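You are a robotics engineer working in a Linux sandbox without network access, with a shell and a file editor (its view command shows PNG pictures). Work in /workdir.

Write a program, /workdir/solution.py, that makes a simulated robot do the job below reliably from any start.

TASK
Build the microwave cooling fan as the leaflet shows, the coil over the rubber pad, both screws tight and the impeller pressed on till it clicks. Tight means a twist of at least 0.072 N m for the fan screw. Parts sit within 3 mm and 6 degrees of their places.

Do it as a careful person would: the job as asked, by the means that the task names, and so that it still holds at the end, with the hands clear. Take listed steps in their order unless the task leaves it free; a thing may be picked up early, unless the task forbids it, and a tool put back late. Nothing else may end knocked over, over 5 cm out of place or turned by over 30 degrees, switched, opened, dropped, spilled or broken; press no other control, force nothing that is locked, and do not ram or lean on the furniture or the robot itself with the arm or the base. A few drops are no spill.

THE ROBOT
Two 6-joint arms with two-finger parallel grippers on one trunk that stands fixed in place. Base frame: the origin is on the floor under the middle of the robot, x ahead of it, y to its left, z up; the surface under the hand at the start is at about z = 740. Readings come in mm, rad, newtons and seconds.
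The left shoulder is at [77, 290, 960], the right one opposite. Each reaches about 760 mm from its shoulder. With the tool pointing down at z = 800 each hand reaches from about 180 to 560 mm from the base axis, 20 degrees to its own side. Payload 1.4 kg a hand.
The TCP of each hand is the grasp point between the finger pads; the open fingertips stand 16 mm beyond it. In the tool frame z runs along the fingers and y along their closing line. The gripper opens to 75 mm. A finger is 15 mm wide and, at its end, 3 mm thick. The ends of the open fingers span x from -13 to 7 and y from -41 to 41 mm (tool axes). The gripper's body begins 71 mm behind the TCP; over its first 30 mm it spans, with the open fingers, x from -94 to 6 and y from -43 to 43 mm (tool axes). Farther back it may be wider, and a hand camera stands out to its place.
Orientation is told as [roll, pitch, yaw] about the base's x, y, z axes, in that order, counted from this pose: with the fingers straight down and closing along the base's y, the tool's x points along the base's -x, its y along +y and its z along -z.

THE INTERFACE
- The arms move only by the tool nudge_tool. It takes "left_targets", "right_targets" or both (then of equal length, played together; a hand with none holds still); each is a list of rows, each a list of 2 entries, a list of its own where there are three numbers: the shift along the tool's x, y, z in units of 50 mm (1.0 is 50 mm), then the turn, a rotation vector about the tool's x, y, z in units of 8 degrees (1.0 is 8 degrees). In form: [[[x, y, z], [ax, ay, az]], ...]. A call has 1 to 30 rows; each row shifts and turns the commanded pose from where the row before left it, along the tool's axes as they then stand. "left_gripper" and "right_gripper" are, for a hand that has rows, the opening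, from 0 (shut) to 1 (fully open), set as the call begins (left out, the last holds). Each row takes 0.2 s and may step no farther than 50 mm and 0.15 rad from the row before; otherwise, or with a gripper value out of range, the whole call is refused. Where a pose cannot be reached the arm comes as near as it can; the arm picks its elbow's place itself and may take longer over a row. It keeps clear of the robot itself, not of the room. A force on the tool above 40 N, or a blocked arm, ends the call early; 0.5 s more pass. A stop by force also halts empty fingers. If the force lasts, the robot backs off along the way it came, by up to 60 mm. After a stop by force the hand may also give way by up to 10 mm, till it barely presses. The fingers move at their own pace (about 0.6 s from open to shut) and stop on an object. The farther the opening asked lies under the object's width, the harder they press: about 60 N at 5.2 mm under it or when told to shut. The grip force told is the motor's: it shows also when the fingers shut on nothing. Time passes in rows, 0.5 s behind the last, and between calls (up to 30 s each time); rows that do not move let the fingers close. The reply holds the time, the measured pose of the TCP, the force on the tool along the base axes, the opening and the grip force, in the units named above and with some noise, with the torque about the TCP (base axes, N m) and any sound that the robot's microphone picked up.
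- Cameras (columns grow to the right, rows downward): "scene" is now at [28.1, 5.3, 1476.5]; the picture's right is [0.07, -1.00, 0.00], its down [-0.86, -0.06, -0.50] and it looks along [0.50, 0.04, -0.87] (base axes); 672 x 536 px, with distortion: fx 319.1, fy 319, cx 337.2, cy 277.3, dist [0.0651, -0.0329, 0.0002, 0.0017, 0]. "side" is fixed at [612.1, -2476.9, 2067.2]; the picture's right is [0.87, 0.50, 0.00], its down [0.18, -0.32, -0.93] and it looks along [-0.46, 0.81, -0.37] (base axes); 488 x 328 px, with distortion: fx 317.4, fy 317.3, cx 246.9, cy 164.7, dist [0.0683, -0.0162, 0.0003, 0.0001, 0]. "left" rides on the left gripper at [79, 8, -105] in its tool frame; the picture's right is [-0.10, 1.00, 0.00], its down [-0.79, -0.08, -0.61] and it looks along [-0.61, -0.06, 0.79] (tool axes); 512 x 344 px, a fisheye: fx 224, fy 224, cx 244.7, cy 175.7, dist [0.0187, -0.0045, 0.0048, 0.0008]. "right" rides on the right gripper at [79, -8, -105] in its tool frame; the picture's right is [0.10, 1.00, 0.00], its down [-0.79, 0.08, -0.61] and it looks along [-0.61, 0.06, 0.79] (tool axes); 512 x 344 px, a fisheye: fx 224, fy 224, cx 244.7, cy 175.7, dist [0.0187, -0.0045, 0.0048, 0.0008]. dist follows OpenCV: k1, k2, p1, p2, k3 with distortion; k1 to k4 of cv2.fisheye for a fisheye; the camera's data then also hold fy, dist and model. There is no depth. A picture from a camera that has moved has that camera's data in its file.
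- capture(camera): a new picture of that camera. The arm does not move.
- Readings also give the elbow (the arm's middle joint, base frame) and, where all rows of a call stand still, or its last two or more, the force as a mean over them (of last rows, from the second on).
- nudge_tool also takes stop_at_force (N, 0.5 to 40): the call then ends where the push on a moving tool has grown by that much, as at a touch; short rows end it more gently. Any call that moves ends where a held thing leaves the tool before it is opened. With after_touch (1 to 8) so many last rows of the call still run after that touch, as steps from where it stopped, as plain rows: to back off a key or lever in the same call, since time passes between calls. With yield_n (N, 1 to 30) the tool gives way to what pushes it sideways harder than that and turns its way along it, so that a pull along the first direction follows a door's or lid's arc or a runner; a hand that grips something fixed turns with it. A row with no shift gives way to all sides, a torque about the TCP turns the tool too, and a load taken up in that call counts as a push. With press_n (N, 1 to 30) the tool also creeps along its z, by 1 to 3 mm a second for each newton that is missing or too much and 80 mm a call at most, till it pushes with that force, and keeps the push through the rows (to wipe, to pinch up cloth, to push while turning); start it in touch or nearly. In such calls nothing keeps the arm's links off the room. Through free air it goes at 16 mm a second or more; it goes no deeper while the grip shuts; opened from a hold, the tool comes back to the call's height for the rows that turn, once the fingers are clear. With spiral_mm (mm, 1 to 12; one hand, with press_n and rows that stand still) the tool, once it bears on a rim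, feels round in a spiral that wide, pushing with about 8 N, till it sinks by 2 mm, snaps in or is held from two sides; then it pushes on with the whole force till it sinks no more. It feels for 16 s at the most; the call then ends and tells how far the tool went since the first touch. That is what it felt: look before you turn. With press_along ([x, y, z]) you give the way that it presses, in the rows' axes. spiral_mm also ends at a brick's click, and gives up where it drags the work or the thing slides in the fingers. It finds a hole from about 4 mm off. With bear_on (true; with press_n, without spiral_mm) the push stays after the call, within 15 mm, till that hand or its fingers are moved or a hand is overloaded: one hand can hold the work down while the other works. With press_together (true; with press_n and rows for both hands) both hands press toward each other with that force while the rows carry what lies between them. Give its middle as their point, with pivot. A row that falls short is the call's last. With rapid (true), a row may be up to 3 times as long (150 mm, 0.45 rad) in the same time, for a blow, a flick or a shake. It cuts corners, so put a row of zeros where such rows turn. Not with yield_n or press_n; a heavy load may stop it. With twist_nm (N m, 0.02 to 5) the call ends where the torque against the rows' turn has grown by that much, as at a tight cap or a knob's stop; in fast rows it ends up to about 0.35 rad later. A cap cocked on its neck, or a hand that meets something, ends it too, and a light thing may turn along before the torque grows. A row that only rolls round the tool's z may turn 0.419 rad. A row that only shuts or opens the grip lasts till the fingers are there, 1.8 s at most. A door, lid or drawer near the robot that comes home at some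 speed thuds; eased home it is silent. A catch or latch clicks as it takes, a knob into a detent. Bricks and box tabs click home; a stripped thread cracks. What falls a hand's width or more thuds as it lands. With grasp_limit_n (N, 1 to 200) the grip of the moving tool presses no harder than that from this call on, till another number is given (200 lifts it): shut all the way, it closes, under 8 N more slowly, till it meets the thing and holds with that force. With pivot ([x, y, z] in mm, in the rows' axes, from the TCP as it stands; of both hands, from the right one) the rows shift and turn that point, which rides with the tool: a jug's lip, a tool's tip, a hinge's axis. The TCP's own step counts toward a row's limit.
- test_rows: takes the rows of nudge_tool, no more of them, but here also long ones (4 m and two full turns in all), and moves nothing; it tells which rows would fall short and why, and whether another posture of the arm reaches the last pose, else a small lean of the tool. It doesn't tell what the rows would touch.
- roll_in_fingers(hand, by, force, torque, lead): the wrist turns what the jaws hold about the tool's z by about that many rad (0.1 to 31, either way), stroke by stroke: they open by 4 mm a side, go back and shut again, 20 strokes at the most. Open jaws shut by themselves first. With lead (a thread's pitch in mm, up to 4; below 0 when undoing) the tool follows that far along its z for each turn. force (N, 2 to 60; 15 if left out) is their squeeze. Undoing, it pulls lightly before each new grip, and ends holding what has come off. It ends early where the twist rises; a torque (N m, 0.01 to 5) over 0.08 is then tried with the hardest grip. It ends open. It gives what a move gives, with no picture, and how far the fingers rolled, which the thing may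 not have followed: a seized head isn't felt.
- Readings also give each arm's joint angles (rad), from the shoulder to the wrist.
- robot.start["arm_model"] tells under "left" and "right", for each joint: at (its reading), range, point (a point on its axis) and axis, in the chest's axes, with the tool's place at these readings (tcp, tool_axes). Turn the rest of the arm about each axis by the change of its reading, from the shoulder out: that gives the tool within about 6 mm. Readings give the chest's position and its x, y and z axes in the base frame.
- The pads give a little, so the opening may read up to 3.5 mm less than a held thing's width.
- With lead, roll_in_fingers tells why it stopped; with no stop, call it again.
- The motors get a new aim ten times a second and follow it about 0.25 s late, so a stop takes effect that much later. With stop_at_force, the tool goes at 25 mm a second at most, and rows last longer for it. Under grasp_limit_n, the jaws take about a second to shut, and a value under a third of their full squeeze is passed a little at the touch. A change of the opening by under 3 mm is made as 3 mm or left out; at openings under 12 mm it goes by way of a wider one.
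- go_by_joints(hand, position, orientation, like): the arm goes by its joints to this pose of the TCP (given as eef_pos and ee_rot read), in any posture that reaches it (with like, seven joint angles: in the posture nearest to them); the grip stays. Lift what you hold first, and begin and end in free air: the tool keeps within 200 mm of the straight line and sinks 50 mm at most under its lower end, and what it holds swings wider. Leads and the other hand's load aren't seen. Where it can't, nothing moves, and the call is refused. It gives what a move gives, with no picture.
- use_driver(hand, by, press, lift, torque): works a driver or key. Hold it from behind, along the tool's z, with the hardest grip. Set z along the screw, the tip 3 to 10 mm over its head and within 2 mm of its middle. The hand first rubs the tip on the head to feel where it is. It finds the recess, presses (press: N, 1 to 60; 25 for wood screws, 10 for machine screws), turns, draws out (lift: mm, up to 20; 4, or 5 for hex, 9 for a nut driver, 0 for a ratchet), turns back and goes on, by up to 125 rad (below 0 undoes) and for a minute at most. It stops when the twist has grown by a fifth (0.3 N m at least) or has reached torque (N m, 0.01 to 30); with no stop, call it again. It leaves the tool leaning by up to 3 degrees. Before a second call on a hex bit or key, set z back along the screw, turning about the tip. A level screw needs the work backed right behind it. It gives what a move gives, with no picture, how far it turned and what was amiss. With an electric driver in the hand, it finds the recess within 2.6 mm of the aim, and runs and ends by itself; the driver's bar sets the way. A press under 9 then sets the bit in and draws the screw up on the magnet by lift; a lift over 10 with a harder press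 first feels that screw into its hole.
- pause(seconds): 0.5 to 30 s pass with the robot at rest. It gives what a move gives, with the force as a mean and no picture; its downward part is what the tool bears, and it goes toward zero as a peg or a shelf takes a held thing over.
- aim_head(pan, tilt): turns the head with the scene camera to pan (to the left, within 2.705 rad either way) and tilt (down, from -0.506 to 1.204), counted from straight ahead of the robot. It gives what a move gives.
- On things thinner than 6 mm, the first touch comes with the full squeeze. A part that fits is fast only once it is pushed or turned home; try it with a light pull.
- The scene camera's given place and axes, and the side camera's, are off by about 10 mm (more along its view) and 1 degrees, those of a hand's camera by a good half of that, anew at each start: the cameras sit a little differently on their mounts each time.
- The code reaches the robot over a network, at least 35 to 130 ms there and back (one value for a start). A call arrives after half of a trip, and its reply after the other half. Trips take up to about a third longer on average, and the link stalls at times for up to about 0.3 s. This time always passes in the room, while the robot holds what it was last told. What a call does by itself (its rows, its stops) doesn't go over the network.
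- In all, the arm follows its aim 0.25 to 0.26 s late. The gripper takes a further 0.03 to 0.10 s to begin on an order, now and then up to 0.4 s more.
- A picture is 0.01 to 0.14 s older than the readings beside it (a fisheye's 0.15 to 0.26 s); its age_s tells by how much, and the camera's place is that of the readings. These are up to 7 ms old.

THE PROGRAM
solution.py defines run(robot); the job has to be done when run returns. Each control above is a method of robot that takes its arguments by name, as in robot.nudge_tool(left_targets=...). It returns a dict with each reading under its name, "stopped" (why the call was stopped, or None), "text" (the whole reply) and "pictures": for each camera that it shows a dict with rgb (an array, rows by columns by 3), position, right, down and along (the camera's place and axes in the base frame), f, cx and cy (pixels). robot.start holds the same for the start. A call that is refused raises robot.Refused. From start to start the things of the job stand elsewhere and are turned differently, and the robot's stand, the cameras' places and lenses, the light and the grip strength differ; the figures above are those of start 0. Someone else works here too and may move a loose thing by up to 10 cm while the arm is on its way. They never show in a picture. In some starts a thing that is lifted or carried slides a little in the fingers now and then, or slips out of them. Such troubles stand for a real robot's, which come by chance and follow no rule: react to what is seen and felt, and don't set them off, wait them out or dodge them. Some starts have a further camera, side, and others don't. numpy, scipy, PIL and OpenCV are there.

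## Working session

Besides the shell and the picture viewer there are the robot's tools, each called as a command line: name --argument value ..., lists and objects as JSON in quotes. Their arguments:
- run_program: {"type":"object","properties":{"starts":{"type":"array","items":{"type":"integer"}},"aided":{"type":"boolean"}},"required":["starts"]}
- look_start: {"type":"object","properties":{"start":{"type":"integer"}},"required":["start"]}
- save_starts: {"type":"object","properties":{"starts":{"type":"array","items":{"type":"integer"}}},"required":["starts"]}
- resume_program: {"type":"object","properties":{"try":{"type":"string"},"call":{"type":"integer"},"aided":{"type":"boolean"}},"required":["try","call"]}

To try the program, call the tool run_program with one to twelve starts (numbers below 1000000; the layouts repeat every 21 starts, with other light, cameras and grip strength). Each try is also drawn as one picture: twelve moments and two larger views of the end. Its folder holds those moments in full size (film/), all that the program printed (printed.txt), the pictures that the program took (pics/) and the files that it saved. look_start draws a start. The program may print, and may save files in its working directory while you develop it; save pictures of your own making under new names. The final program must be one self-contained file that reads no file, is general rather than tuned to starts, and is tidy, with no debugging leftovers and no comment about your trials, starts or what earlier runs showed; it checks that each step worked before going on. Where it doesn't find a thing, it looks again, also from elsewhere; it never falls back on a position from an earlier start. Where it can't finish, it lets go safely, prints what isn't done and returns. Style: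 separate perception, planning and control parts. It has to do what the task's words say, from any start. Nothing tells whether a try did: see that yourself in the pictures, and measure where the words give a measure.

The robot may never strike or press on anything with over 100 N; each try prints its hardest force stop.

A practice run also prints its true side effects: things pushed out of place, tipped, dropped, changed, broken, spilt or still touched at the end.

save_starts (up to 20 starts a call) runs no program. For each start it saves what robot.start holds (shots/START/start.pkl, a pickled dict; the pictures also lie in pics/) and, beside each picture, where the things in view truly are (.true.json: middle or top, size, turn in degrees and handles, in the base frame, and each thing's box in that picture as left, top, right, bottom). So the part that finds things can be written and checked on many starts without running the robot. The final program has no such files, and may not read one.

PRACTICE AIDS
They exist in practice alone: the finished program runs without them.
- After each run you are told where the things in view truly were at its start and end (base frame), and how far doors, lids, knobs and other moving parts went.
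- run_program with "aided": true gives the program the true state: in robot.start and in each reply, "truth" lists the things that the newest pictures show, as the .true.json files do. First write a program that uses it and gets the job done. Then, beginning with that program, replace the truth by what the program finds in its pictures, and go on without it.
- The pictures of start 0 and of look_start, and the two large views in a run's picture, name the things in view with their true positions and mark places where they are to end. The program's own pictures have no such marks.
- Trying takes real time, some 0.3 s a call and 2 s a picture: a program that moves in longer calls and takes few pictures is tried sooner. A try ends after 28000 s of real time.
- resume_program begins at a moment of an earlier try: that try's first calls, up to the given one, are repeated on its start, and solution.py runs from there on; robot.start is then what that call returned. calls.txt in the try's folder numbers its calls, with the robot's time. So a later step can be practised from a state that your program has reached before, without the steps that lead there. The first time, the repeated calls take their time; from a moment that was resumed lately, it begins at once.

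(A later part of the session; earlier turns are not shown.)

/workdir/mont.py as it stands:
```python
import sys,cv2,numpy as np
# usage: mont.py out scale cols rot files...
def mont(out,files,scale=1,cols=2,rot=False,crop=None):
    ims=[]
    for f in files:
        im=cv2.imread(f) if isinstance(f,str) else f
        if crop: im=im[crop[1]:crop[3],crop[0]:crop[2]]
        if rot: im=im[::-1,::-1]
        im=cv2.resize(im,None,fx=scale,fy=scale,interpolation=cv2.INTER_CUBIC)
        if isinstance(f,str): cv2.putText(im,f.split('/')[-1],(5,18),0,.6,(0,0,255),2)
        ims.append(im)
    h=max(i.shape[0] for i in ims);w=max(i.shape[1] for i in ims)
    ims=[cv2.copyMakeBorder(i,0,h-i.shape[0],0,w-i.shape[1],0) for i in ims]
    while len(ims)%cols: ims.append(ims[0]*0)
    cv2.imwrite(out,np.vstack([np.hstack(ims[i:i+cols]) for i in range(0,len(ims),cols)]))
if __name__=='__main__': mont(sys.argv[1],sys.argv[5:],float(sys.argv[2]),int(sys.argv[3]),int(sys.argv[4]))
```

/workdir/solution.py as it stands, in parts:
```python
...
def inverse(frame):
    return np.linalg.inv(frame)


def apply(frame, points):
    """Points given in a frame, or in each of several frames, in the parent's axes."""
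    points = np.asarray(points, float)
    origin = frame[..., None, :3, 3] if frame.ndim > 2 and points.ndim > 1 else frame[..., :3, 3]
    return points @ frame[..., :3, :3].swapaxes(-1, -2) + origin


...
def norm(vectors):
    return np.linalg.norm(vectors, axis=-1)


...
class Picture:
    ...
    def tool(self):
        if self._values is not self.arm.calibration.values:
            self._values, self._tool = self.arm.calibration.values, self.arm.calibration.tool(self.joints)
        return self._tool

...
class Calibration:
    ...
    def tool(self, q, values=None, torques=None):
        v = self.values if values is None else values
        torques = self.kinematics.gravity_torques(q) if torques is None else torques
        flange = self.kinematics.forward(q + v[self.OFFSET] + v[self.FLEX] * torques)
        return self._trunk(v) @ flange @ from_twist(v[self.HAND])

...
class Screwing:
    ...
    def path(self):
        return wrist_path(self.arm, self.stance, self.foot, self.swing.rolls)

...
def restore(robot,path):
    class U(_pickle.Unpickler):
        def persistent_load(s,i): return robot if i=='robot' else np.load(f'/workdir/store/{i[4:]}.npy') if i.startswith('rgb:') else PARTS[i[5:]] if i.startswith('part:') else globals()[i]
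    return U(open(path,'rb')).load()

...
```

```bash
cd /workdir; ls; ls runs 2>/dev/null | tail -15; cat dev/c.py; cat dev/rec.py; cat dev/r5.py
```

```text
build.sh
c1.pkl
c2.pkl
c3.pkl
claims
dev
dims.pkl
finger.pkl
imp.pkl
lay.py
mont.py
obs.pkl
pics
runs
shots
solution.py
src
src_024
start0
store
t.py
v
025_start245
025_start246
025_start248
025_start249
026_start233
026_start242
026_start245
026_start249
026_start250
026_start251
026_start252
026_start255
026_start257
026_start258
026_start268
# c.py RUN FROM TO [exclude regex]: the log between two call numbers
import sys,re,os,glob
run,a,b=sys.argv[1],int(sys.argv[2]),int(sys.argv[3]); ex=sys.argv[4] if len(sys.argv)>4 else r'^  ~|wrist|  land'
d='/workdir/runs/'+run; d=d if os.path.isdir(d) else glob.glob(d+'*')[0]
n=0
for l in open(d+'/say.txt'):
    m=re.search(r'\[(\d+)\]',l)
    if m and m.start()<14: n=int(m.group(1))
    if a<=n<=b and not re.search(ex,l): print(re.sub(' +',' ',l.rstrip())[:int(os.environ.get('W',170))])

import pickle as _pickle, zlib as _zlib, os as _os, time as _time
np.set_printoptions(precision=2,suppress=True,linewidth=170)
class Recorder:
    def __init__(s,robot): s._r=robot; s.start=robot.start; s.Refused=robot.Refused; s.log=[]; s.first=0; s.truth=robot.start.get('truth'); s.all=[]; s.note()
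    def note(s):
        for t in s.truth or []:
            s.all=[o for o in s.all if o['name']!=t['name'] or norm(np.array(o['centre'])-t['centre'])>6]+[t]
    def __getattr__(s,name):
        def call(**k):
            r=getattr(s._r,name)(**k); s.log.append((name,k,{a:b for a,b in r.items() if a not in('pictures',)}))
            extra=[l for l in r['text'].split('\n') if l and 'joints allow' not in l and not l.startswith(('left_','right_','chest','head','t:','truth','The truth'))]
            extra=[l for l in extra if "stops so far" not in l]
            if extra and name!="capture": say('    >>',now(),name,' | '.join(extra)[:330])
            if r.get('t',0)>CAP[0]: CAP[0]=1e9; raise RuntimeError('time cap')
            if r.get('truth'): s.truth=r['truth']; s.note()
            return r
        return call
    def save(s): _pickle.dump((s.start,s.log),open('log.pkl','wb'))
def true_things(truth,name):
    truth=truth['things'] if isinstance(truth,dict) else truth
    return [planar(*t['centre'][:2],np.radians(t['yaw'])) for t in truth if t['name']==name]
_out=[]
def say(*a):
    if not _out: _out.append(open('say.txt','w'))
    print(*a,file=_out[0],flush=True)
PARTS={p.name:p for p in list(globals().values()) if isinstance(p,Part)}
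class _P(_pickle.Pickler):
    def persistent_id(s,o):
        if isinstance(o,Recorder): return 'robot'
        if isinstance(o,type) and globals().get(o.__name__) is o and o.__module__==Recorder.__module__: return o.__name__
        if 'PARTS' in globals() and isinstance(o,Part): return 'part:'+o.name
        if isinstance(o,np.ndarray) and o.dtype==np.uint8 and o.ndim==3 and o.size>3e5:
            h='%08x%08x'%(_zlib.crc32(o.tobytes()),_zlib.adler32(o.tobytes())); p=f'/workdir/store/{h}.npy'
            if not _os.path.exists(p): np.save(p,o)
            return 'rgb:'+h
    def reducer_override(s,o):
        if type(o).__module__==Recorder.__module__ and not isinstance(o,type) and hasattr(o,'__dict__') and not callable(o):
            return _copyreg._reconstructor,(type(o),object,None),{k:v for k,v in vars(o).items() if k not in('tones','clear','skin','ball','reply','heard')}|({'heard':''} if hasattr(o,'heard') else {})
        return NotImplemented
import copyreg as _copyreg
def checkpoint(robot,name,state):
    _P(open(f'ck_{name}.pkl','wb')).dump(state); say('CHECKPOINT',name,'call',robot.first+len(robot.log),'t',max([r.get('t',0) for _,_,r in robot.log[-9:]]+[0]),'cpu %.0f'%_time.process_time())
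def restore(robot,path):
    class U(_pickle.Unpickler):
        def persistent_load(s,i): return robot if i=='robot' else np.load(f'/workdir/store/{i[4:]}.npy') if i.startswith('rgb:') else PARTS[i[5:]] if i.startswith('part:') else globals()[i]
    return U(open(path,'rb')).load()

import os as _os
def claim():
    for i in range(99):
        try: _os.mkdir(f'/workdir/claims/{i}'); return i
        except FileExistsError: pass

DBG=[]; SEEN=[]; ROBOT=[]
def now(): return '[%d]'%(ROBOT[0].first+len(ROBOT[0].log)) if ROBOT else ''
def seen(tag,sight,fit,before,*more):
    if not ROBOT: return
    d=fit.frame[:3,3]-before[:3,3]; r=rotation_vector(fit.frame[:3,:3]@before[:3,:3].T)
    say('  ~',now(),tag,'q%.2f n%d'%(fit.quality,fit.count),'d',d.round(1),(r*1e3).round().astype(int),*more)
    im=draw([(sight,fit.frame)],size=300,pad=14); cv2.putText(im,now()+tag,(2,12),0,.42,(0,0,255),1); _os.makedirs('seen',exist_ok=True); SEEN.append(tag); n='seen/%04d_%03d'%(ROBOT[0].first+len(ROBOT[0].log),len(SEEN)); cv2.imwrite(n+'.jpg',im); _P(open(n+'.pkl','wb')).dump((tag,sight,fit,before))
def draw(items,scale=4,pad=12,size=None,gamma=.7,flip=True):
    """items: (sight, frame)"""
    pts=[s.edges(M)[1:] for s,M in items]; rgb=items[0][0].picture.rgb
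    A=np.vstack([p for p,_ in pts]+[np.empty((0,2))])
    if not len(A): A=np.array([[0,0],[512,344]])
    lo=np.maximum(A.min(0)-pad,0).astype(int); hi=np.minimum(A.max(0)+pad,[512,344]).astype(int)
    if size: scale=size/(hi-lo).max()
    im=cv2.resize((255*(rgb[lo[1]:hi[1],lo[0]:hi[0],::-1]/255.)**gamma).astype(np.uint8),None,fx=scale,fy=scale,interpolation=cv2.INTER_CUBIC)
    for (px,n),col in zip(pts,[(0,255,0),(255,0,255),(255,255,0),(0,0,255)]*9):
        for p,m in zip((px-lo+.5)*scale-.5,n):
            t=np.array([m[1],-m[0]])*1.5; cv2.line(im,tuple(np.rint((p-t)*8).astype(int)),tuple(np.rint((p+t)*8).astype(int)),col,1,cv2.LINE_AA,3)
    return np.ascontiguousarray(im[::-1,::-1]) if flip else im

NAMES={'rubber grommet':GROMMET,'brass spacer':SPACER,'thrust collar':COLLAR,'flat bearing bridge':FLAT_BRIDGE,'blue bearing bridge':BLUE_BRIDGE,'fan rotor':ROTOR,'fan stator':STATOR,'fan impeller':IMPELLER,'fan screw':SCREW,'fan base':BASE}
def report(robot,reach=75):
    """true poses, in the base's frame, of what is near the base"""
    B=[t for t in robot.truth or [] if t['name']=='fan base']
    if not B: return say('   truth: no base in view')
    F=inverse(planar(*B[0]['centre'][:2],np.radians(B[0]['yaw']))); out=[]
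    for t in robot.truth:
        p=apply(F,t['centre'])
        if norm(p[:2])<reach and t is not B[0]: out.append('%s(%.0f %.0f %.0f y%d t%d)'%(t['name'].split()[-1],*p,(t['yaw']-B[0]['yaw']+180)%360-180,t['tilt']))
    say('   truth: base',B[0]['centre'],B[0]['yaw'],B[0]['tilt'],*out)
def screws(robot,z=790): return ' '.join('(z%d y%d t%d)'%(t['centre'][2]-740,t['yaw'],t['tilt']) for t in robot.truth or [] if t['name']=='fan screw' and t['centre'][2]>z)
SQUEEZES=[14,20,20]
CAP=[1900]
import resource as _resource, traceback as _tb
_run, _persist, _survey = run, persist, survey
def survey(crew):
    CREW.append(crew); _survey(crew); checkpoint(ROBOT[0],'0',crew); say('missing',[p.name for p in Bench.SEARCH_ORDER if crew.bench.missing(p)])
def persist(crew, step, *a):
    _persist(crew, step, *a); report(ROBOT[0]); checkpoint(ROBOT[0],str(LEAFLET.index(a[0])+1)+'t'*(step is tighten) if a else 'g',crew)
CREW=[]
def run(robot):
    robot=Recorder(robot); ROBOT.append(robot)
    try: _run(robot)
    except Exception: say('CRASH',_tb.format_exc()); print('CRASH')
    finally:
        say('END rss %d MB'%(_resource.getrusage(0).ru_maxrss/1024)); report(robot); robot.save()
        if CREW: checkpoint(robot,'end',CREW[0])
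```

```bash
cd /workdir; grep -n "TROUBLE" runs/026_*/say.txt | cut -c1-150 | sed 's/runs.026_start//; s/.say.txt//'
```

```text
233:108:[150] TROUBLE the grommet does not go onto the base
233:328:[325] TROUBLE the base is not where it was
233:741:[693] TROUBLE the fingers do not come down round the screw
233:752:[704] TROUBLE the fingers did not get hold of the screw
233:783:[737] TROUBLE the fingers do not come down round the screw
233:1045:[1122] TROUBLE the right arm was stopped: stopped in row 11 (right hand): the force on the tool passed its limit at 40 
233:1049:[1128] TROUBLE the base is not where it was
242:283:[291] TROUBLE the fingers do not come down round the spacer
245:231:[236] TROUBLE the stator is not where it was
249:245:[261] TROUBLE the fingers did not get hold of the stator
249:352:[354] TROUBLE the stator does not go onto the base
249:447:[435] TROUBLE the stator does not go onto the base
249:469:[468] TROUBLE the base is not where it was
249:647:[631] TROUBLE the screw is not where it was
249:675:[670] TROUBLE the base is not where it was
250:425:[428] TROUBLE the fingers do not come down round the screw
251:366:[348] TROUBLE the right arm was stopped: stopped in row 1 (right hand): the force on the tool passed its limit at 40 N (
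251:642:[662] TROUBLE the left hand has lost its hold
251:705:[768] TROUBLE the fingers have missed the screw's head
252:119:[180] TROUBLE the right hand has lost its hold
252:394:[405] TROUBLE the blue bridge does not go home
252:458:[465] TROUBLE the fingers did not get hold of the screw
252:546:[534] TROUBLE the screw has passed beside its hole
252:617:[590] TROUBLE the screw is not where it was
252:622:[600] TROUBLE the screw is not where it was
252:640:[622] TROUBLE the screw is not where it was
252:648:[634] TROUBLE the screw is not where it was
252:674:[665] TROUBLE the fingers did not get hold of the screw
252:679:[670] TROUBLE the screw is not where it was
255:71:[122] TROUBLE the flat bridge is not where it was
255:600:[642] TROUBLE the fingers have missed the screw's head
255:628:[687] TROUBLE the fingers have missed the screw's head
257:286:[286] TROUBLE the spacer is not where it was
257:352:[346] TROUBLE the blue bridge does not go home
257:423:[419] TROUBLE the base is not where it was
257:468:[463] TROUBLE the screw is not where it was
258:626:[577] TROUBLE the screw does not go onto the blue bridge
258:629:[580] TROUBLE the right hand has lost its hold
258:709:[647] TROUBLE the screw has passed beside its hole
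258:991:[1048] TROUBLE the fingers have missed the screw's head
268:624:[614] TROUBLE the base is not where it was
268:687:[722] TROUBLE the fingers have missed the screw's head
268:829:[937] TROUBLE the left hand has lost its hold
```

```bash
cd /workdir; W=175 python dev/c.py 026_start252 365 445 'wrist|  land|~.*(base|built)'; echo ======; W=175 python dev/c.py 026_start257 305 385 'wrist|  land|~.*(base|built)'
```

```text
 [365] seat [ 0.59 -0.54 0.99] [-4.7, -1.6, 3.2]
 ~ [366] held spacer q0.19 n43 d [0. 0. 0.] [0 0 0] [ 2.11 -0.06 18.35]
 [366] look: off entry [ -0.63 -0.52 -13.06] turn [-1. -4. 8.] open 12.2
 truth: base [529.0, -91.0, 776.0] 88.0 0 grommet(-23 -3 17 y72 t0) spacer(-23 -3 35 y115 t0) spacer(22 -2 63 y-159 t0) grommet(22 -2 17 y32 t0) spacer(-23 -3 63 y85 t0) space
CHECKPOINT 9 call 370 t 620.5 cpu 44
[370] PLAN blue bridge right cost 1.8 [ 355.72 -113.4 746.9 ] tilt 0.30 0.30 J6 -0.3 1.8 bend 1.09 0.80 grip 18
 ~ [372] resight blue bridge q0.74 n189 d [ 0.1 0.3 -1.4] [ -3 7 -47] colour 0.56
 ~ [374] resight blue bridge q0.74 n189 d [ 0.3 0.6 -1.1] [-4 8 8] colour 0.57
 [377] contact above 1.3
 ~ [377] resight blue bridge q0.74 n187 d [ 0.4 0.6 -2. ] [-10 5 0] colour 0.65
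 [377] in hand error [ 1.9 -0.24 1.24]
 ~ [380] resight blue bridge q0.74 n190 d [ 0.7 -0.6 -2.1] [ 3 4 -1] colour 0.52
 [384] contact above -0.1
 ~ [384] resight blue bridge q0.69 n190 d [ 0.3 1.3 -2.1] [-2 1 -4] colour 0.48
 [384] in hand error [-1.63 1. 0.3 ]
 [385] closed 17.6 59.9 N [-3.15 -0. 17.18]
 [386] lifted 17.6 59.1 N
 ~ [388] held blue bridge q0.58 n139 d [-0. -0. -1.7] [-1 28 1] [-3.17 -0.05 15.51]
 [388] look: off entry [ 0.98 -2.07 27.92] turn [-16. -28. 8.] open 17.6
 ~ [390] held blue bridge q0.70 n137 d [-0.2 -0.1 -0.6] [ 0 -7 -2] [-3.34 -0.15 14.96]
 [390] look: off entry [0.53 1.81 2.84] turn [-6. 4. 5.] open 17.6
 [393] trim miss 0.50 probe 0.0 dip depth 5.6 [0. 1.62]
 ~ [394] held blue bridge q0.66 n137 d [-0. -0. 0.] [ 0 -2 -1] [-3.37 -0.17 15. ]
 [394] look: off entry [-0.46 0.9 -6.88] turn [19. 9. -6.] open 17.6
 [395] seat [ 1.27 -0.13 5.09] [-1.7, -0.1, 5.0]
 [397] seat [ 1.77 -0.25 4.95] [-1.3, -0.3, 7.7]
 [399] seat [ 1.8 -0.15 4.56] [-3.8, -1.9, 7.5]
 [401] seat [2.52 0.29 4.58] [-1.9, -0.8, 7.7]
 ~ [405] held blue bridge q0.61 n136 d [-0. -0.1 0.3] [ 2 4 -4] [-3.41 -0.23 15.26]
 [405] look: off entry [ 0.93 0.41 -26.88] turn [ 6. -33. -18.] open 17.6
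[405] TROUBLE the blue bridge does not go home
 truth: base [529.0, -91.0, 776.0] 88.0 0 grommet(-23 -3 17 y72 t0) spacer(-23 -3 35 y115 t0) spacer(22 -2 63 y-160 t2) grommet(22 -2 17 y32 t0) spacer(-23 -3 63 y85 t0) space
 ~ [410] held blue bridge q0.68 n136 d [ 0. 0.1 -0.5] [ 0 -12 3] [-3.36 -0.14 14.73]
[414] PLAN blue bridge right cost 1.9 [408.13 -87.68 746. ] tilt 0.40 0.40 J6 -0.0 0.4 bend 1.76 0.90 grip 61
 ~ [416] resight blue bridge q0.65 n184 d [ 0. 1.6 -2.8] [ 0 0 -8] colour 0.58
 ~ [418] resight blue bridge q0.66 n180 d [ 3.7 1.9 -3.4] [-4 5 -2] colour 0.64
 [421] contact above -1.2
 ~ [421] resight blue bridge q0.66 n180 d [ 3.2 2. -1.4] [-1 6 -1] colour 0.64
 [421] in hand error [-3.3 0.29 1.36]
 ~ [424] resight blue bridge q0.67 n179 d [ 0.9 0.9 -1.9] [-3 4 -4] colour 0.64
 [427] contact above -0.3
 ~ [427] resight blue bridge q0.64 n180 d [ 2.3 1.5 -1.2] [ 0 4 -2] colour 0.64
 [427] in hand error [-1.09 0.05 0.43]
 [428] closed 60.2 60.1 N [ 1.7 0. 19. ]
 [429] lifted 60.2 60.0 N
 ~ [431] held blue bridge q0.77 n163 d [-0.1 -0. -0.2] [ 0 13 0] [ 1.64 -0.05 18.83]
 [431] look: off entry [-0.35 -2.64 26.45] turn [ 1. 2. -8.] open 60.2
 ~ [433] held blue bridge q0.73 n162 d [ 0.1 -0. 0.1] [-1 7 0] [ 1.69 -0.07 18.88]
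 [433] look: off entry [2.71 0.93 3.43] turn [ 6. -5. 10.] open 60.2
 [435] trim miss 0.41 probe 0.0 dip depth 10.9 [-0.89 3.12]
 ~ [436] held blue bridge q0.62 n162 d [-0.1 -0.1 -0.1] [ 0 -13 0] [ 1.56 -0.12 18.8 ]
 [436] look: off entry [ -1.68 3.08 -11.32] turn [ 16. 21. -11.] open 60.2
 [437] seat [0.8 0.8 1.66] [-3.3, -2.0, 2.6]
 [439] seat [ 0.49 -0.05 1.75] [-0.2, -0.4, 8.6]
 [441] seat [ 0.44 -0.33 1.59] [-1.7, -1.4, 9.0]
 [443] seat [ 0.36 -0.26 1.82] [-1.8, -1.4, 9.7]
======
 ~ [305] held spacer q0.61 n46 d [-0.2 -0. -0.9] [0 0 0] [ 0.04 -0.04 16.67]
 [305] look: off entry [-4.73 -2.2 47.84] turn [ 3. 9. -1.] open 12.3
 ~ [307] held spacer q0.53 n46 d [-0. -0. 0.] [0 0 0] [ 0.04 -0.04 16.68]
 [307] look: off entry [ 2.05 -0.94 6.44] turn [ -7. -19. -4.] open 12.3
 [309] trim miss 0.39 probe 0.0 dip depth 10.8 [0.03 0.71]
 ~ [310] held spacer q0.50 n46 d [-0. 0. -0.] [ 0 -1 0] [ 0.03 -0.04 16.65]
 [310] look: off entry [ -0.36 -0.12 -11.31] turn [ 3. 4. -20.] open 12.3
 [311] seat [-0.15 -1.09 1.65] [-1.0, -0.3, 5.5]
 ~ [312] held spacer q0.50 n46 d [ 0. -0. 0.2] [ 0 -1 0] [ 0.06 -0.05 16.8 ]
 [312] look: off entry [ -0. -0.47 -12.67] turn [-0. 0. -3.] open 12.3
 truth: base [362.0, -56.0, 776.0] 51.0 0 grommet(23 -2 17 y-166 t0) spacer(23 -2 35 y-121 t0) spacer(-22 -3 63 y-130 t0) grommet(-23 -2 17 y137 t0) spacer(23 -3 63 y-156 t0) 
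CHECKPOINT 9 call 316 t 554.3 cpu 36
[316] PLAN blue bridge right cost 1.5 [ 261.95 -125.99 746.93] tilt 0.30 0.30 J6 1.4 -1.6 bend 2.20 1.50 grip 61
 ~ [318] resight blue bridge q0.77 n188 d [ 4.9 2.1 -3. ] [3 4 2] colour 0.45
 ~ [320] resight blue bridge q0.76 n177 d [ 1.7 -0.2 -3.9] [-4 0 -2] colour 0.46
 [323] contact above -0.8
 ~ [323] resight blue bridge q0.78 n180 d [ 0.2 -0.4 -2. ] [-3 -2 2] colour 0.47
 [323] in hand error [0.67 0.64 0.78]
 [324] closed 60.6 59.8 N [-0.84 -0. 17.65]
 [325] lifted 60.6 59.8 N
 ~ [328] held blue bridge q0.56 n166 d [ 0.4 -0. -1. ] [ -1 123 1] slid [-0.43 -0.02 16.69]
 [328] look: off entry [-1.26 -1.66 23.6 ] turn [-119. -0. 2.] open 60.4
 ~ [330] held blue bridge q0.55 n166 d [-0.1 -0.1 -0.2] [ -1 -16 -1] [-0.52 -0.1 16.49]
 [330] look: off entry [0.25 0.84 4.52] turn [ 13. -18. 1.] open 60.4
 [334] trim miss 0.58 probe 0.0 dip depth 5.4 [-2.08 -0.55]
 ~ [335] held blue bridge q0.64 n165 d [-0.2 -0.1 -0.3] [ -2 -36 1] [-0.7 -0.16 16.23]
 [335] look: off entry [-2.43 -0.48 -5.46] turn [48. 20. 16.] open 60.4
 [336] seat [ 0.41 -2.26 4.62] [-0.3, 0.6, 5.6]
 [338] seat [ 0.03 -3.12 4.44] [-1.1, -0.6, 7.2]
 [340] seat [-0.04 -3.38 4.35] [-0.9, -0.8, 8.2]
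 [342] seat [-0.2 -3.54 4.31] [-0.5, -0.5, 8.1]
 ~ [346] held blue bridge q0.69 n165 d [-0.1 -0. -0.1] [ 0 -20 -1] [-0.79 -0.2 16.14]
 [346] look: off entry [ -0.82 -1.32 -26.63] turn [ -8. -16. -17.] open 60.4
[346] TROUBLE the blue bridge does not go home
 truth: base [362.0, -56.0, 776.0] 51.0 0 grommet(23 -2 17 y-166 t0) spacer(23 -2 35 y-120 t0) spacer(-23 -2 63 y-134 t2) bridge(0 -2 26 y0 t0) rotor(-0 -3 59 y-30 t1) stator(
 ~ [351] held blue bridge q0.68 n167 d [-0.2 -0. -0.2] [ -1 -45 1] [-0.98 -0.23 15.94]
[355] PLAN blue bridge right cost 1.1 [ 487.69 -116.3 746. ] tilt 0.00 0.00 J6 1.5 1.2 bend 1.10 1.32 grip 61
 ~ [357] resight blue bridge q0.82 n178 d [ 1.1 -2.2 -0.7] [-5 -1 2] colour 0.64
 ~ [359] resight blue bridge q0.81 n177 d [ 0.3 0.7 -0.6] [-7 3 -4] colour 0.65
 [362] contact above 0.3
 ~ [362] resight blue bridge q0.78 n177 d [ 0.2 -0.8 -0.2] [-8 1 1] colour 0.64
 [362] in hand error [-0.69 0.57 0.1 ]
 [363] closed 60.4 60.3 N [-0.79 0. 17.1 ]
 [364] lifted 60.4 59.8 N
 ~ [366] held blue bridge q0.82 n162 d [-0.1 -0. -0.6] [ 3 -13 -2] [-0.93 -0.03 16.49]
 [366] look: off entry [ 1.78 -0.37 20.71] turn [-15. 1. -0.] open 60.4
 ~ [368] held blue bridge q0.80 n162 d [ 0. -0. 0.1] [ 2 2 -1] [-0.92 -0.07 16.56]
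 [368] look: off entry [ 2.53 -1.46 6.1 ] turn [ -6. -12. -5.] open 60.4
 [371] trim miss 0.48 probe 0.0 dip depth 9.9 [-2.83 0.36]
 ~ [372] held blue bridge q0.79 n161 d [0. 0. 0.] [1 3 1] [-0.91 -0.06 16.56]
 [372] look: off entry [ -3.05 0.28 -10.55] turn [30. 26. 18.] open 60.4
 [373] seat [-1.87 -0.38 4.79] [-0.5, -1.0, 7.8]
 [375] seat [-2.09 -0.13 4.73] [-1.6, -1.6, 8.7]
 [377] seat [-2.29 -0.8 5.11] [-1.4, -0.5, 9.1]
 [379] seat [ 0.48 -1.49 1.27] [-0.2, 0.4, 9.5]
 ~ [383] held blue bridge q0.79 n161 d [ 0. -0. -0.] [0 2 1] [-0.9 -0.07 16.53]
 [383] look: off entry [ -0.59 0.31 -30.06] turn [ -5. -14. 28.] open 60.4
 ~ [384] held blue bridge q0.77 n161 d [ 0. -0. -0.] [0 1 2] [-0.9 -0.07 16.53]
 [384] look: off entry [ -0.57 0.48 -29.92] turn [ -7. -13. 26.] open 60.4
```

```bash
cd /workdir; W=175 python dev/c.py 026_start233 664 765 'wrist|~.*(base|built)|truth'; echo ======; W=175 python dev/c.py 026_start250 400 450 'wrist|~.*(base|built)|truth'
```

```text
 ~ [664] held screw q0.30 n44 d [-0. -0. -0.] [0 0 0] [10.94 0.67 26.31]
 [664] look: off entry [ 1.03 -0. -9.43] turn [ 13. -15. 8.] open 7.6 (z75 y-55 t0)
CHECKPOINT 11 call 668 t 1102.3 cpu 55
[668] PLAN screw right relay screw cost 2.9 [ 632.8 -167.5 743.58] tilt 0.50 0.50 J6 -0.3 -1.4 bend 0.63 1.46 grip 8.6
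 ~ [670] resight screw q0.58 n0 d [-17.1 2. 0. ] [ 0 0 2790]
[670] PLAN screw right relay screw cost 3.2 [ 632.55 -167.75 743.58] tilt 0.50 0.50 J6 -0.2 -1.4 bend 0.66 1.65 grip 8.6
 ~ [672] resight screw q0.66 n0 d [-0.4 -0.4 0. ] [ 0 0 -45]
 land [673] [-3.09 -1.71 -4.29] bend 0.68
 land [675] [-0.57 -1.06 2.09] bend 0.67
 ~ [676] resight screw q0.49 n0 d [-1.1 -1.9 0. ] [ 0 0 45]
 [678] contact above -1.8
 ~ [678] resight screw q0.40 n0 d [-2. -0.9 0. ] [ 0 0 105]
 [678] in hand error [-3.03 0.87 1.57]
 land [680] [ 0. -0.29 -1.12] bend 0.63
 ~ [681] resight screw q0.61 n0 d [3.5 4.8 0. ] [ 0 0 -255]
 [686] contact above -0.1
 ~ [686] resight screw q0.57 n0 d [-2.2 -1.8 0. ] [0 0 0]
 [686] in hand error [ 3.34 -0.03 -1.41]
 land [688] [-0.46 -1.33 -1.71] bend 0.70
 ~ [689] resight screw q0.50 n0 d [ 3.5 -1.8 0. ] [ 0 0 255]
 [692] contact above 0.1
 ~ [692] resight screw q0.27 n0 d [-4.9 -0.1 0. ] [ 0 0 -45]
 [692] in hand error [ 5.42 2.78 -2.79]
[693] TROUBLE the fingers do not come down round the screw
[696] PLAN screw right relay screw cost 3.4 [ 631.89 -167.6 742.94] tilt 0.70 0.70 J6 -0.5 -1.4 bend 0.97 1.67 grip 8.6
 ~ [698] resight screw q0.29 n0 d [0.2 2.5 0. ] [ 0 0 -90]
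 land [699] [ 1.63 -0.32 2.55] bend 1.02
 ~ [700] resight screw q0.49 n0 d [ 1.4 -1.4 0. ] [ 0 0 45]
 [703] contact above -0.8
 ~ [703] resight screw q-0.05 n0 d [-4.2 -7.9 0. ] [ 0 0 480]
 [703] in hand error [-1.58 0.46 1.91]
 [704] closed 0.0 43.3 N [11.93 0. 11.1 ]
[704] TROUBLE the fingers did not get hold of the screw
[707] PLAN screw right relay screw cost 3.7 [ 635.24 -164.92 742.65] tilt 0.60 0.60 J6 -0.7 -1.4 bend 0.60 1.66 grip 8.6
 ~ [709] resight screw q-0.37 n0 d [15.4 15.6 0. ] [ 0 0 -1653]
 ~ [709] resight screw q0.52 n0 d [13.4 9.1 0. ] [ 0 0 1526]
[709] PLAN screw right relay screw cost 3.3 [ 643.24 -145.17 742.65] tilt 0.70 0.70 J6 -0.7 -1.5 bend 0.66 1.67 grip 8.6
 ~ [711] resight screw q0.55 n0 d [-2. -3. 0.] [ 0 0 -90]
 land [712] [-1.82 -2.37 -2.94] bend 0.77
 land [714] [-2.01 0.12 1.21] bend 0.75
 ~ [715] resight screw q0.14 n0 d [-0.2 0.4 0. ] [ 0 0 105]
 [719] contact above -0.1
 ~ [719] resight screw q0.23 n0 d [-3.8 -3. 0. ] [ 0 0 90]
 [719] in hand error [ 3.97 2.23 -2.94]
 land [721] [-1.1 -1.96 -2.74] bend 0.73
 land [723] [0.35 0.26 2. ] bend 0.71
 ~ [724] resight screw q0.29 n0 d [4.5 4. 0. ] [0 0 0]
 [729] contact above 0.0
 ~ [729] resight screw q0.22 n0 d [-2.4 -2.1 0. ] [ 0 0 45]
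 [729] in hand error [ 3.41 1.52 -2.02]
 land [731] [ 0.04 2.49 -1.28] bend 0.64
 ~ [732] resight screw q0.16 n0 d [3. 5.2 0. ] [ 0 0 -60]
 [736] contact above 0.0
 ~ [736] resight screw q0.30 n0 d [-3.8 -4.5 0. ] [ 0 0 -135]
 [736] in hand error [ 5.2 -3.44 -3.31]
[737] TROUBLE the fingers do not come down round the screw
[740] PLAN screw right relay screw cost 4.2 [ 640.01 -149.19 742.65] tilt 0.60 0.60 J6 -0.6 -1.4 bend 0.62 1.67 grip 8.6
 ~ [742] resight screw q0.50 n0 d [-5.3 -3.8 0. ] [ 0 0 90]
 land [743] [4.41 1.12 7.48] bend 0.62
 land [745] [-3.06 -0.1 -3.01] bend 0.68
 ~ [746] resight screw q0.37 n0 d [4.6 5.2 0. ] [ 0 0 -45]
 [749] contact above -0.4
 ~ [749] resight screw q0.24 n0 d [-0.6 0.4 0. ] [ 0 0 -45]
 [749] in hand error [-0.93 -0.34 1.48]
 [750] closed 2.4 56.2 N [ 9.95 -0. 13.45]
 [751] lifted 2.4 56.1 N (z25 y103 t111) (z75 y-55 t0)
 ~ [752] settled screw q0.00 n0 d [0. 0. 0.] [0 0 0] lean [ 0. 0. -0.]
 ~ [754] held screw q0.52 n17 d [-0.5 0. -0.6] [0 0 0] [ 9.48 0.01 12.89]
[758] PLAN screw right cost 1.5 [384.07 -88.64 743.58] tilt 0.60 0.78 J6 -0.9 1.3 bend 0.94 1.04 grip 8.6
 ~ [760] resight screw q0.83 n0 d [-1.5 -2. 0. ] [0 0 0]
 land [761] [0.83 2.19 0.12] bend 0.93
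 ~ [762] resight screw q0.73 n0 d [-0.1 2.4 0. ] [ 0 0 45]
 [765] contact above 3.1
 ~ [765] resight screw q0.75 n0 d [-0.7 -1.4 0. ] [ 0 0 -60]
 [765] in hand error [0.88 2.21 0.98]
======
 ~ [400] held screw q0.12 n31 d [0. 0. 0.1] [0 0 0] [-16.84 -4.94 19.72]
[404] PLAN screw left cost 1.9 [384.83 94.8 743.58] tilt 0.60 0.78 J6 1.1 -0.4 bend 1.28 1.43 grip 8.6
 ~ [407] resight screw q0.67 n0 d [-6.7 5.3 0. ] [ 0 0 389]
[407] PLAN screw left cost 2.2 [381.33 99.05 743.58] tilt 0.60 0.78 J6 0.8 -0.4 bend 0.87 1.43 grip 8.6
 ~ [409] resight screw q0.69 n0 d [ 0.4 -1.5 0. ] [ 0 0 45]
 land [410] [ 0.28 -0.95 2.79] bend 0.79
 ~ [411] resight screw q0.58 n0 d [-0.9 1.3 0. ] [ 0 0 45]
 [414] contact above 7.2
 ~ [414] resight screw q0.65 n0 d [-0.2 -0.2 0. ] [0 0 0]
 [414] in hand error [-1.3 -3.81 8.01]
 land [416] [ 0.44 -2.17 2.68] bend 0.75
 ~ [417] resight screw q0.64 n0 d [ 0.5 -1. 0. ] [0 0 0]
 [420] contact above 6.3
 ~ [420] resight screw q0.58 n0 d [0.1 1. 0. ] [ 0 0 -45]
 [420] in hand error [-0.66 -2.65 7.18]
 land [422] [0.38 3.06 4.17] bend 0.81
 land [424] [ 2.16 -0.06 3.77] bend 0.78
 ~ [425] resight screw q0.61 n0 d [0.6 1.5 0. ] [ 0 0 45]
 [427] contact above 7.4
 ~ [427] resight screw q0.59 n0 d [-0.1 -0.5 0. ] [ 0 0 -45]
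 [427] in hand error [-1.54 -3.2 8.12]
[428] TROUBLE the fingers do not come down round the screw
[431] PLAN screw left relay screw cost 2.7 [382.08 99.55 743.58] tilt 0.00 0.00 J6 1.0 -1.4 bend 1.45 1.57 grip 8.6
 ~ [433] resight screw q0.74 n0 d [-0.1 0.3 0. ] [ 0 0 45]
 land [434] [ 0.09 -0.47 -3.13] bend 1.43
 ~ [435] resight screw q0.65 n0 d [0.2 0.2 0. ] [0 0 0]
 [438] contact above 0.6
 ~ [438] resight screw q0.54 n0 d [ 0.2 -0.2 0. ] [0 0 0]
 [438] in hand error [ 0.95 -0.66 0.2 ]
 [439] closed 7.8 53.7 N [17.14 0. 15.34]
 [440] lifted 7.8 54.4 N (z27 y-172 t77)
 ~ [441] settled screw q0.40 n0 d [ 0.3 0.8 -0.1] [ 0 -7 -39] lean [ 0.04 0. -0. ]
 ~ [443] held screw q0.31 n57 d [0. 0. 0.3] [0 0 0] [17.95 0.29 15.8 ]
[447] PLAN screw left cost 1.9 [382.44 97.87 743.58] tilt 0.60 0.78 J6 -1.2 -0.4 bend 1.39 1.43 grip 8.6
 ~ [449] resight screw q0.58 n0 d [-0.3 1.7 0. ] [ 0 0 -45]
 land [450] [ 1.04 0.41 -0.93] bend 1.33
```

```bash
cd /workdir; cat dev/m.py; rm -f v/a.png; R=026 python dev/m.py 3 1.0 250:409 250:414 242:283-291 252:460-465 | tail -3
```

```text
import sys,glob,cv2
sys.path.insert(0,'/workdir')
from mont import mont
# m.py COLS SCALE start:call[-call][/tag] ... (run from env R)
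import os,pickle
R=os.environ.get('R','024'); ims=[]
for a in sys.argv[3:]:
    s,c=a.split(':'); c=[int(x) for x in c.split('-')]
    for f in sorted(glob.glob(f'/workdir/runs/{R}_start{s}/seen/*.jpg')):
        if c[0]<=int(os.path.basename(f)[:4])<=c[-1]: ims.append(cv2.imread(f))
mont('/workdir/v/a.png',ims,float(sys.argv[2]),int(sys.argv[1]))
```

```bash
cd /workdir; W=175 python dev/c.py 026_start242 272 305 'wrist|~.*(base|built)|truth'; echo ======; W=175 python dev/c.py 026_start252 450 540 'wrist|~.*(base|built)|truth|land'
```

```text
 [273] contact above 8.6
 ~ [273] resight spacer q0.83 n73 d [-2.2 0.6 -0.2] [0 0 0] colour 0.90
 [273] in hand error [-0.07 2.91 12.24]
 land [275] [-1.83 0.86 0.76] bend 1.89
 ~ [276] resight spacer q0.83 n71 d [ 1.7 -1.3 -0.2] [0 0 0] colour 0.89
 [280] contact above 6.7
 ~ [280] resight spacer q0.82 n72 d [-0.7 0.8 -0.2] [0 0 0] colour 0.88
 [280] in hand error [-1.57 2.76 10.77]
 land [282] [-3.74 1.01 -0.41] bend 1.89
 land [284] [ 7.02 -1.6 0.23] bend 1.86
 land [286] [-2.19 0.48 0.61] bend 1.89
 ~ [287] resight spacer q0.85 n72 d [ 0.7 -0.4 -0.2] [0 0 0] colour 0.88
 [290] contact above 6.2
 ~ [290] resight spacer q0.80 n72 d [-0.8 0.2 -0.2] [0 0 0] colour 0.89
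 [290] in hand error [-1.5 2.26 9.13]
[291] TROUBLE the fingers do not come down round the spacer
[294] PLAN spacer left relay spacer cost 2.5 [190.34 205.47 745.45] tilt 0.60 0.60 J6 -0.9 -1.1 bend 2.33 0.89 grip 14
 ~ [296] resight spacer q0.92 n71 d [ 1.1 0.3 -0.1] [0 0 0] colour 0.88
 land [297] [ 3.89 1.17 -0.13] bend 2.31
 land [299] [-4.23 -0.86 -0.58] bend 2.34
 ~ [300] resight spacer q0.88 n71 d [ 3.1 -1.7 -0.2] [0 0 0] colour 0.89
 [304] contact above 1.4
 ~ [304] resight spacer q0.85 n70 d [-2.2 -0.2 -0.1] [0 0 0] colour 0.90
 [304] in hand error [-0.12 4.98 2.54]
======
CHECKPOINT 10 call 452 t 764.4 cpu 47
[452] PLAN screw right relay screw cost 2.4 [ 544.05 -201.25 743.58] tilt 0.20 0.20 J6 0.3 -1.3 bend 0.94 1.46 grip 8.6
 ~ [454] resight screw q0.56 n0 d [-17.9 7.1 0. ] [ 0 0 3097]
[454] PLAN screw right relay screw cost 2.4 [ 543.05 -197.5 743.58] tilt 0.20 0.20 J6 0.3 1.2 bend 0.81 1.43 grip 8.6
 ~ [456] resight screw q0.61 n0 d [20.3 -3.7 0. ] [ 0 0 -3052]
[456] PLAN screw right relay screw cost 2.4 [ 546.3 -198.25 743.58] tilt 0.20 0.20 J6 0.3 -1.3 bend 0.91 1.46 grip 8.6
 ~ [458] resight screw q0.57 n0 d [-1. -2.2 0. ] [0 0 0]
 ~ [460] resight screw q0.33 n0 d [-4.9 4.8 0. ] [ 0 0 60]
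 [464] contact above -1.2
 ~ [464] resight screw q0.38 n0 d [-0.5 -0.6 0. ] [ 0 0 -15]
 [464] in hand error [-1.69 -0.54 0.34]
 [465] closed 0.0 43.4 N [-16.89 0. 19.33]
[465] TROUBLE the fingers did not get hold of the screw
[468] PLAN screw right relay screw cost 2.5 [ 566.19 -473.32 743.58] tilt 0.30 0.30 J6 0.0 -1.4 bend 0.80 1.49 grip 8.6
 ~ [470] resight screw q-0.70 n0 d [-19. 12.5 0. ] [ 0 0 -3052]
 ~ [470] resight screw q1.07 n0 d [-30.7 27. 0. ] [ 0 0 1751]
[470] PLAN screw right relay screw cost 2.5 [ 541.13 -196.76 743.17] tilt 0.50 0.50 J6 0.2 -1.4 bend 1.45 0.79 grip 8.6
 ~ [472] resight screw q0.17 n0 d [ 9.8 -8.8 0. ] [ 0 0 135]
[472] PLAN screw right relay screw cost 2.5 [ 550.88 -206.76 743.17] tilt 0.50 0.50 J6 0.1 -1.4 bend 1.43 0.79 grip 8.6
 ~ [474] resight screw q0.49 n0 d [-22.7 -6.7 0. ] [ 0 0 -2753]
[474] PLAN screw right relay screw cost 2.6 [ 544.63 -209.26 743.17] tilt 0.40 0.40 J6 -0.3 -1.4 bend 1.21 1.51 grip 8.6
 ~ [476] resight screw q0.53 n0 d [1.5 1.6 0. ] [ 0 0 -172]
 ~ [478] resight screw q0.41 n0 d [-3.2 -0.1 0. ] [ 0 0 -105]
 [482] contact above -0.6
 ~ [482] resight screw q0.21 n0 d [-1.8 -4.5 0. ] [ 0 0 210]
 [482] in hand error [ 1.82 -0.27 -0.73]
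 [483] closed 7.6 60.2 N [18.98 0. 10.34]
 [484] lifted 7.6 60.2 N (z35 y-73 t92)
 ~ [485] settled screw q-0.01 n0 d [ 0.8 3.8 -0.1] [ 44 12 -236] lean [ 0.24 0. -0. ]
 ~ [487] held screw q0.27 n58 d [-0.1 -0.1 -0.2] [0 0 0] [17.31 3.46 10.9 ]
[491] PLAN screw right cost 1.5 [338.29 -0.37 743.58] tilt 0.60 0.78 J6 -0.9 -1.3 bend 0.77 0.93 grip 8.6
 ~ [493] resight screw q0.60 n0 d [-17.6 20.9 0. ] [ 0 0 -2970]
[493] PLAN screw right cost 1.5 [330.54 6.38 743.58] tilt 0.60 0.78 J6 1.3 -1.3 bend 1.36 0.93 grip 8.6
 ~ [496] resight screw q0.69 n0 d [ 1.5 -0.5 0. ] [0 0 0]
 ~ [498] resight screw q0.61 n0 d [-0.5 0.5 0. ] [ 0 0 45]
 [500] contact above 2.7
 ~ [500] resight screw q0.64 n0 d [-1. 0.8 0. ] [0 0 0]
 [500] in hand error [ 0.62 -2.19 0.62]
 [501] closed 7.6 59.9 N [11.22 0. 25.73]
 [502] lifted 7.6 60.4 N (z34 y52 t98)
 ~ [503] settled screw q0.60 n0 d [-0.7 0.4 -0.5] [-4 6 39] lean [-0.04 -0. -0. ]
 ~ [505] held screw q0.69 n42 d [-0.4 0. -0.4] [-1 0 1] [11.05 -0.22 26.15]
 [505] look: off entry [-1.09 0.49 45.66] turn [-2. 0. 5.] open 7.6 (z129 y129 t19)
 ~ [507] held screw q0.47 n42 d [-0.1 0. -0.1] [0 0 0] [11. -0.2 26.08]
 [507] look: off entry [ 1.77 -2.28 6.31] turn [-6. 3. -3.] open 7.6 (z90 y128 t19)
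 [509] trim miss 0.40 probe 0.0 dip depth -1.9 [ 0.31 -0.77]
 [510] rub depth -1.8 [ 1.8 -0.12]
 ~ [511] held screw q0.44 n42 d [ 0.1 -0. 0.1] [ 1 0 -1] [11.11 -0.23 26.21]
 [511] look: off entry [1.6 0.15 0.63] turn [ 12. 6. -11.] open 7.6 (z85 y128 t19)
 ~ [514] held screw q0.47 n42 d [-0.1 0. -0.1] [0 0 0] [10.56 -0.09 27.03]
 [514] look: off entry [ 1.45 -1.03 4.2 ] turn [-4. -5. 3.] open 7.6 (z88 y129 t18)
 [516] trim miss 0.25 probe 0.0 dip depth -1.0 [ 0.14 -0.07]
 [517] rub depth -1.0 [ 1.62 -0.32]
 ~ [518] held screw q0.43 n42 d [-0.1 0. -0.1] [0 0 0] [10.44 -0.04 26.89]
 [518] look: off entry [ 1.02 -0.17 0.67] turn [ 3. -4. 3.] open 7.6 (z85 y129 t18)
 ~ [523] held screw q0.50 n42 d [ 0.1 -0. 0.1] [0 0 0] [ 9.98 0.06 27.97]
 [523] look: off entry [ 1.5 -1.97 6.29] turn [-8. -0. 2.] open 7.6 (z91 y129 t18)
 [526] trim miss 0.25 probe 1.3 dip depth -1.1 [1.21 0.73]
 [527] rub depth -1.0 [1.88 0.93]
 ~ [528] held screw q0.45 n42 d [-0. 0. -0.] [0 0 0] [ 9.97 0.08 27.95]
 [528] look: off entry [1.48 1.24 0.27] turn [ 21. -9. -11.] open 7.6 (z85 y128 t18)
 ~ [531] held screw q0.46 n43 d [-0. 0. -0.1] [0 0 0] [ 9.62 0.18 28.46]
 [531] look: off entry [ 0.65 -2.3 6.41] turn [-11. -3. 3.] open 7.6 (z91 y129 t19)
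 [533] trim miss 0.30 probe -1.3 dip depth 9.8 [-3.18 3.81]
 ~ [534] held screw q0.42 n43 d [-0.2 0.1 -0.2] [0 0 0] [ 9.45 0.26 28.24]
 [534] look: off entry [ -3.42 4.09 -10.08] turn [ 37. 18. -17.] open 7.6 (z74 y128 t20)
 tip blue [0 0 0 0 0 0]
[534] TROUBLE the screw has passed beside its hole
 ~ [538] held screw q0.70 n43 d [-0.2 -0. -0. ] [0 0 0] [ 9.21 0.22 28.24]
```

View /workdir/v/a.png

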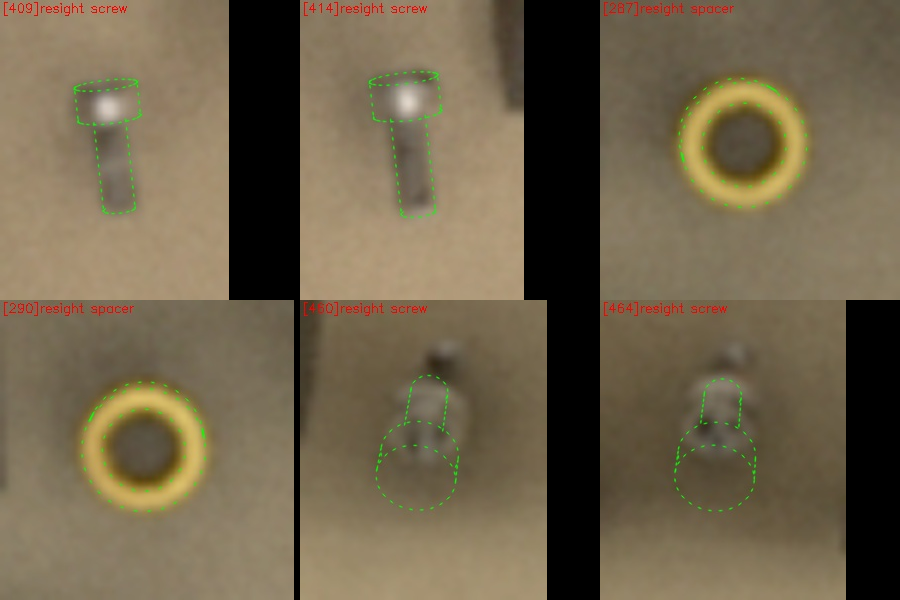

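```bash
cd /workdir; cat dev/load.py; cat > dev/f1.py <<'E'
# f1.py RUN:CALL ... : full pictures with what stands near the hand
import sys,glob,pickle; sys.path.insert(0,'/workdir'); sys.path.insert(0,'/workdir/dev')
from load import *
import solution as S, numpy as np, cv2
from mont import mont
ims=[]
for a in sys.argv[1:]:
    run,c=a.split(':'); d=glob.glob(f'/workdir/runs/{run}')[0]
    f=sorted(glob.glob(f'{d}/seen/{int(c):04d}_*.pkl'))[0]
    tag,sight,fit,before=S.restore(None,f); p=sight.picture
    ims.append(np.ascontiguousarray((255*(p.rgb[::-1,::-1,::-1]/255.)**.7).astype(np.uint8)))
    start,log=pickle.load(open(d+'/log.pkl','rb'))
    tr=[r['truth'] for _,_,r in log[:int(c)] if r.get('truth')][-1]
    print(a,'tool',p.tool[:3,3],'z axis',p.tool[:3,2],'x',p.tool[:3,0],'open',p.opening,'q',p.joints)
    for t in tr:
        if np.linalg.norm(np.array(t['centre'])[:2]-p.tool[:2,3])<150: print('   ',t['name'],t['centre'],t['size'],'in tool',S.apply(S.inverse(p.tool),t['centre']).round())
mont('/workdir/v/a.png',ims,1.0,2)
E
rm -f v/a.png; python dev/f1.py 026_start250:414 026_start242:290 026_start242:273 026_start252:464
```

```text
import runpy,sys
exec(open('/workdir/solution.py').read())
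if 'Recorder' not in globals(): exec(open('/workdir/dev/rec.py').read())
exec(open('/workdir/dev/tools.py').read())
def rundir(run): return f'/workdir/runs/{run}' if _os.path.isdir(f'/workdir/runs/{run}') else glob.glob(f'/workdir/runs/{run}*')[0]
def runlog(run): return pickle.load(open(rundir(run)+'/log.pkl','rb'))
def ck(run,name): return restore(None,rundir(run)+f'/ck_{name}.pkl')
026_start250:414 tool [383.55  80.54 763.83] z axis [ 0.07  0.56 -0.83] x [0.07 0.82 0.56] open 30.2 q [-0.86  1.22  1.03  1.27  1.1   0.74]
    fan base [472.0, -26.0, 776.0] [140.0, 115.0, 72.0] in tool [-75.  98. -64.]
    rubber grommet [450.0, -19.0, 757.0] [18.0, 18.0, 10.0] in tool [-81.  76. -46.]
    brass spacer [450.0, -20.0, 803.0] [14.0, 14.0, 10.0] in tool [-56.  76. -84.]
    brass spacer [450.0, -19.0, 775.0] [14.0, 14.0, 10.0] in tool [-71.  76. -60.]
    flat bearing bridge [472.0, -23.0, 766.0] [61.0, 18.0, 8.0] in tool [-78.  98. -54.]
    fan rotor [472.0, -24.0, 798.0] [27.0, 27.0, 82.0] in tool [-61.  99. -81.]
    fan stator [469.0, -38.0, 789.0] [59.0, 69.0, 30.0] in tool [-77.  97. -81.]
    blue bearing bridge [472.0, -24.0, 814.0] [61.0, 18.0, 12.0] in tool [-52.  99. -94.]
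    fan screw [398.0, 101.0, 743.0] [9.0, 9.0, 18.0] in tool [ 6. 12. 30.]
026_start242:290 tool [203.27 206.38 763.45] z axis [-0.62 -0.17 -0.76] x [-0.7  -0.31  0.64] open 35.8 q [-0.16  0.8   2.1   0.9   1.85 -0.56]
    brass spacer [194.0, 207.0, 745.0] [14.0, 14.0, 10.0] in tool [-6.  2. 20.]
026_start242:273 tool [205.48 208.   764.78] z axis [-0.64 -0.19 -0.75] x [-0.73 -0.16  0.66] open 35.6 q [-0.16  0.83  2.06  0.93  1.87 -0.41]
    brass spacer [194.0, 207.0, 745.0] [14.0, 14.0, 10.0] in tool [-5.  3. 22.]
026_start252:464 tool [ 529.96 -195.19  757.66] z axis [ 0.17 -0.01 -0.99] x [-0.97  0.15 -0.17] open 30.4 q [0.2  1.04 1.16 0.82 1.61 0.3 ]
    fan base [529.0, -91.0, 776.0] [140.0, 115.0, 72.0] in tool [ 14. 103. -20.]
    rubber grommet [531.0, -114.0, 757.0] [18.0, 18.0, 10.0] in tool [12. 80. -0.]
    brass spacer [531.0, -114.0, 775.0] [14.0, 14.0, 10.0] in tool [  9.  81. -18.]
    brass spacer [532.0, -69.0, 803.0] [14.0, 14.0, 10.0] in tool [ 10. 126. -46.]
    rubber grommet [532.0, -69.0, 757.0] [18.0, 18.0, 10.0] in tool [ 18. 125.  -1.]
    brass spacer [531.0, -114.0, 803.0] [14.0, 14.0, 10.0] in tool [  4.  81. -46.]
    brass spacer [532.0, -69.0, 775.0] [14.0, 14.0, 10.0] in tool [ 15. 125. -19.]
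    flat bearing bridge [531.0, -91.0, 766.0] [61.0, 18.0, 8.0] in tool [ 14. 103. -10.]
    fan rotor [531.0, -91.0, 798.0] [27.0, 27.0, 82.0] in tool [  8. 104. -41.]
    fan stator [516.0, -91.0, 789.0] [59.0, 69.0, 30.0] in tool [ 24. 101. -35.]
    blue bearing bridge [531.0, -91.0, 814.0] [61.0, 18.0, 12.0] in tool [  6. 104. -57.]
    thrust collar [601.0, -213.0, 745.0] [14.0, 14.0, 10.0] in tool [-70.  -7.  25.]
    fan screw [538.0, -202.0, 744.0] [9.0, 9.0, 18.0] in tool [-7. -6. 15.]
```

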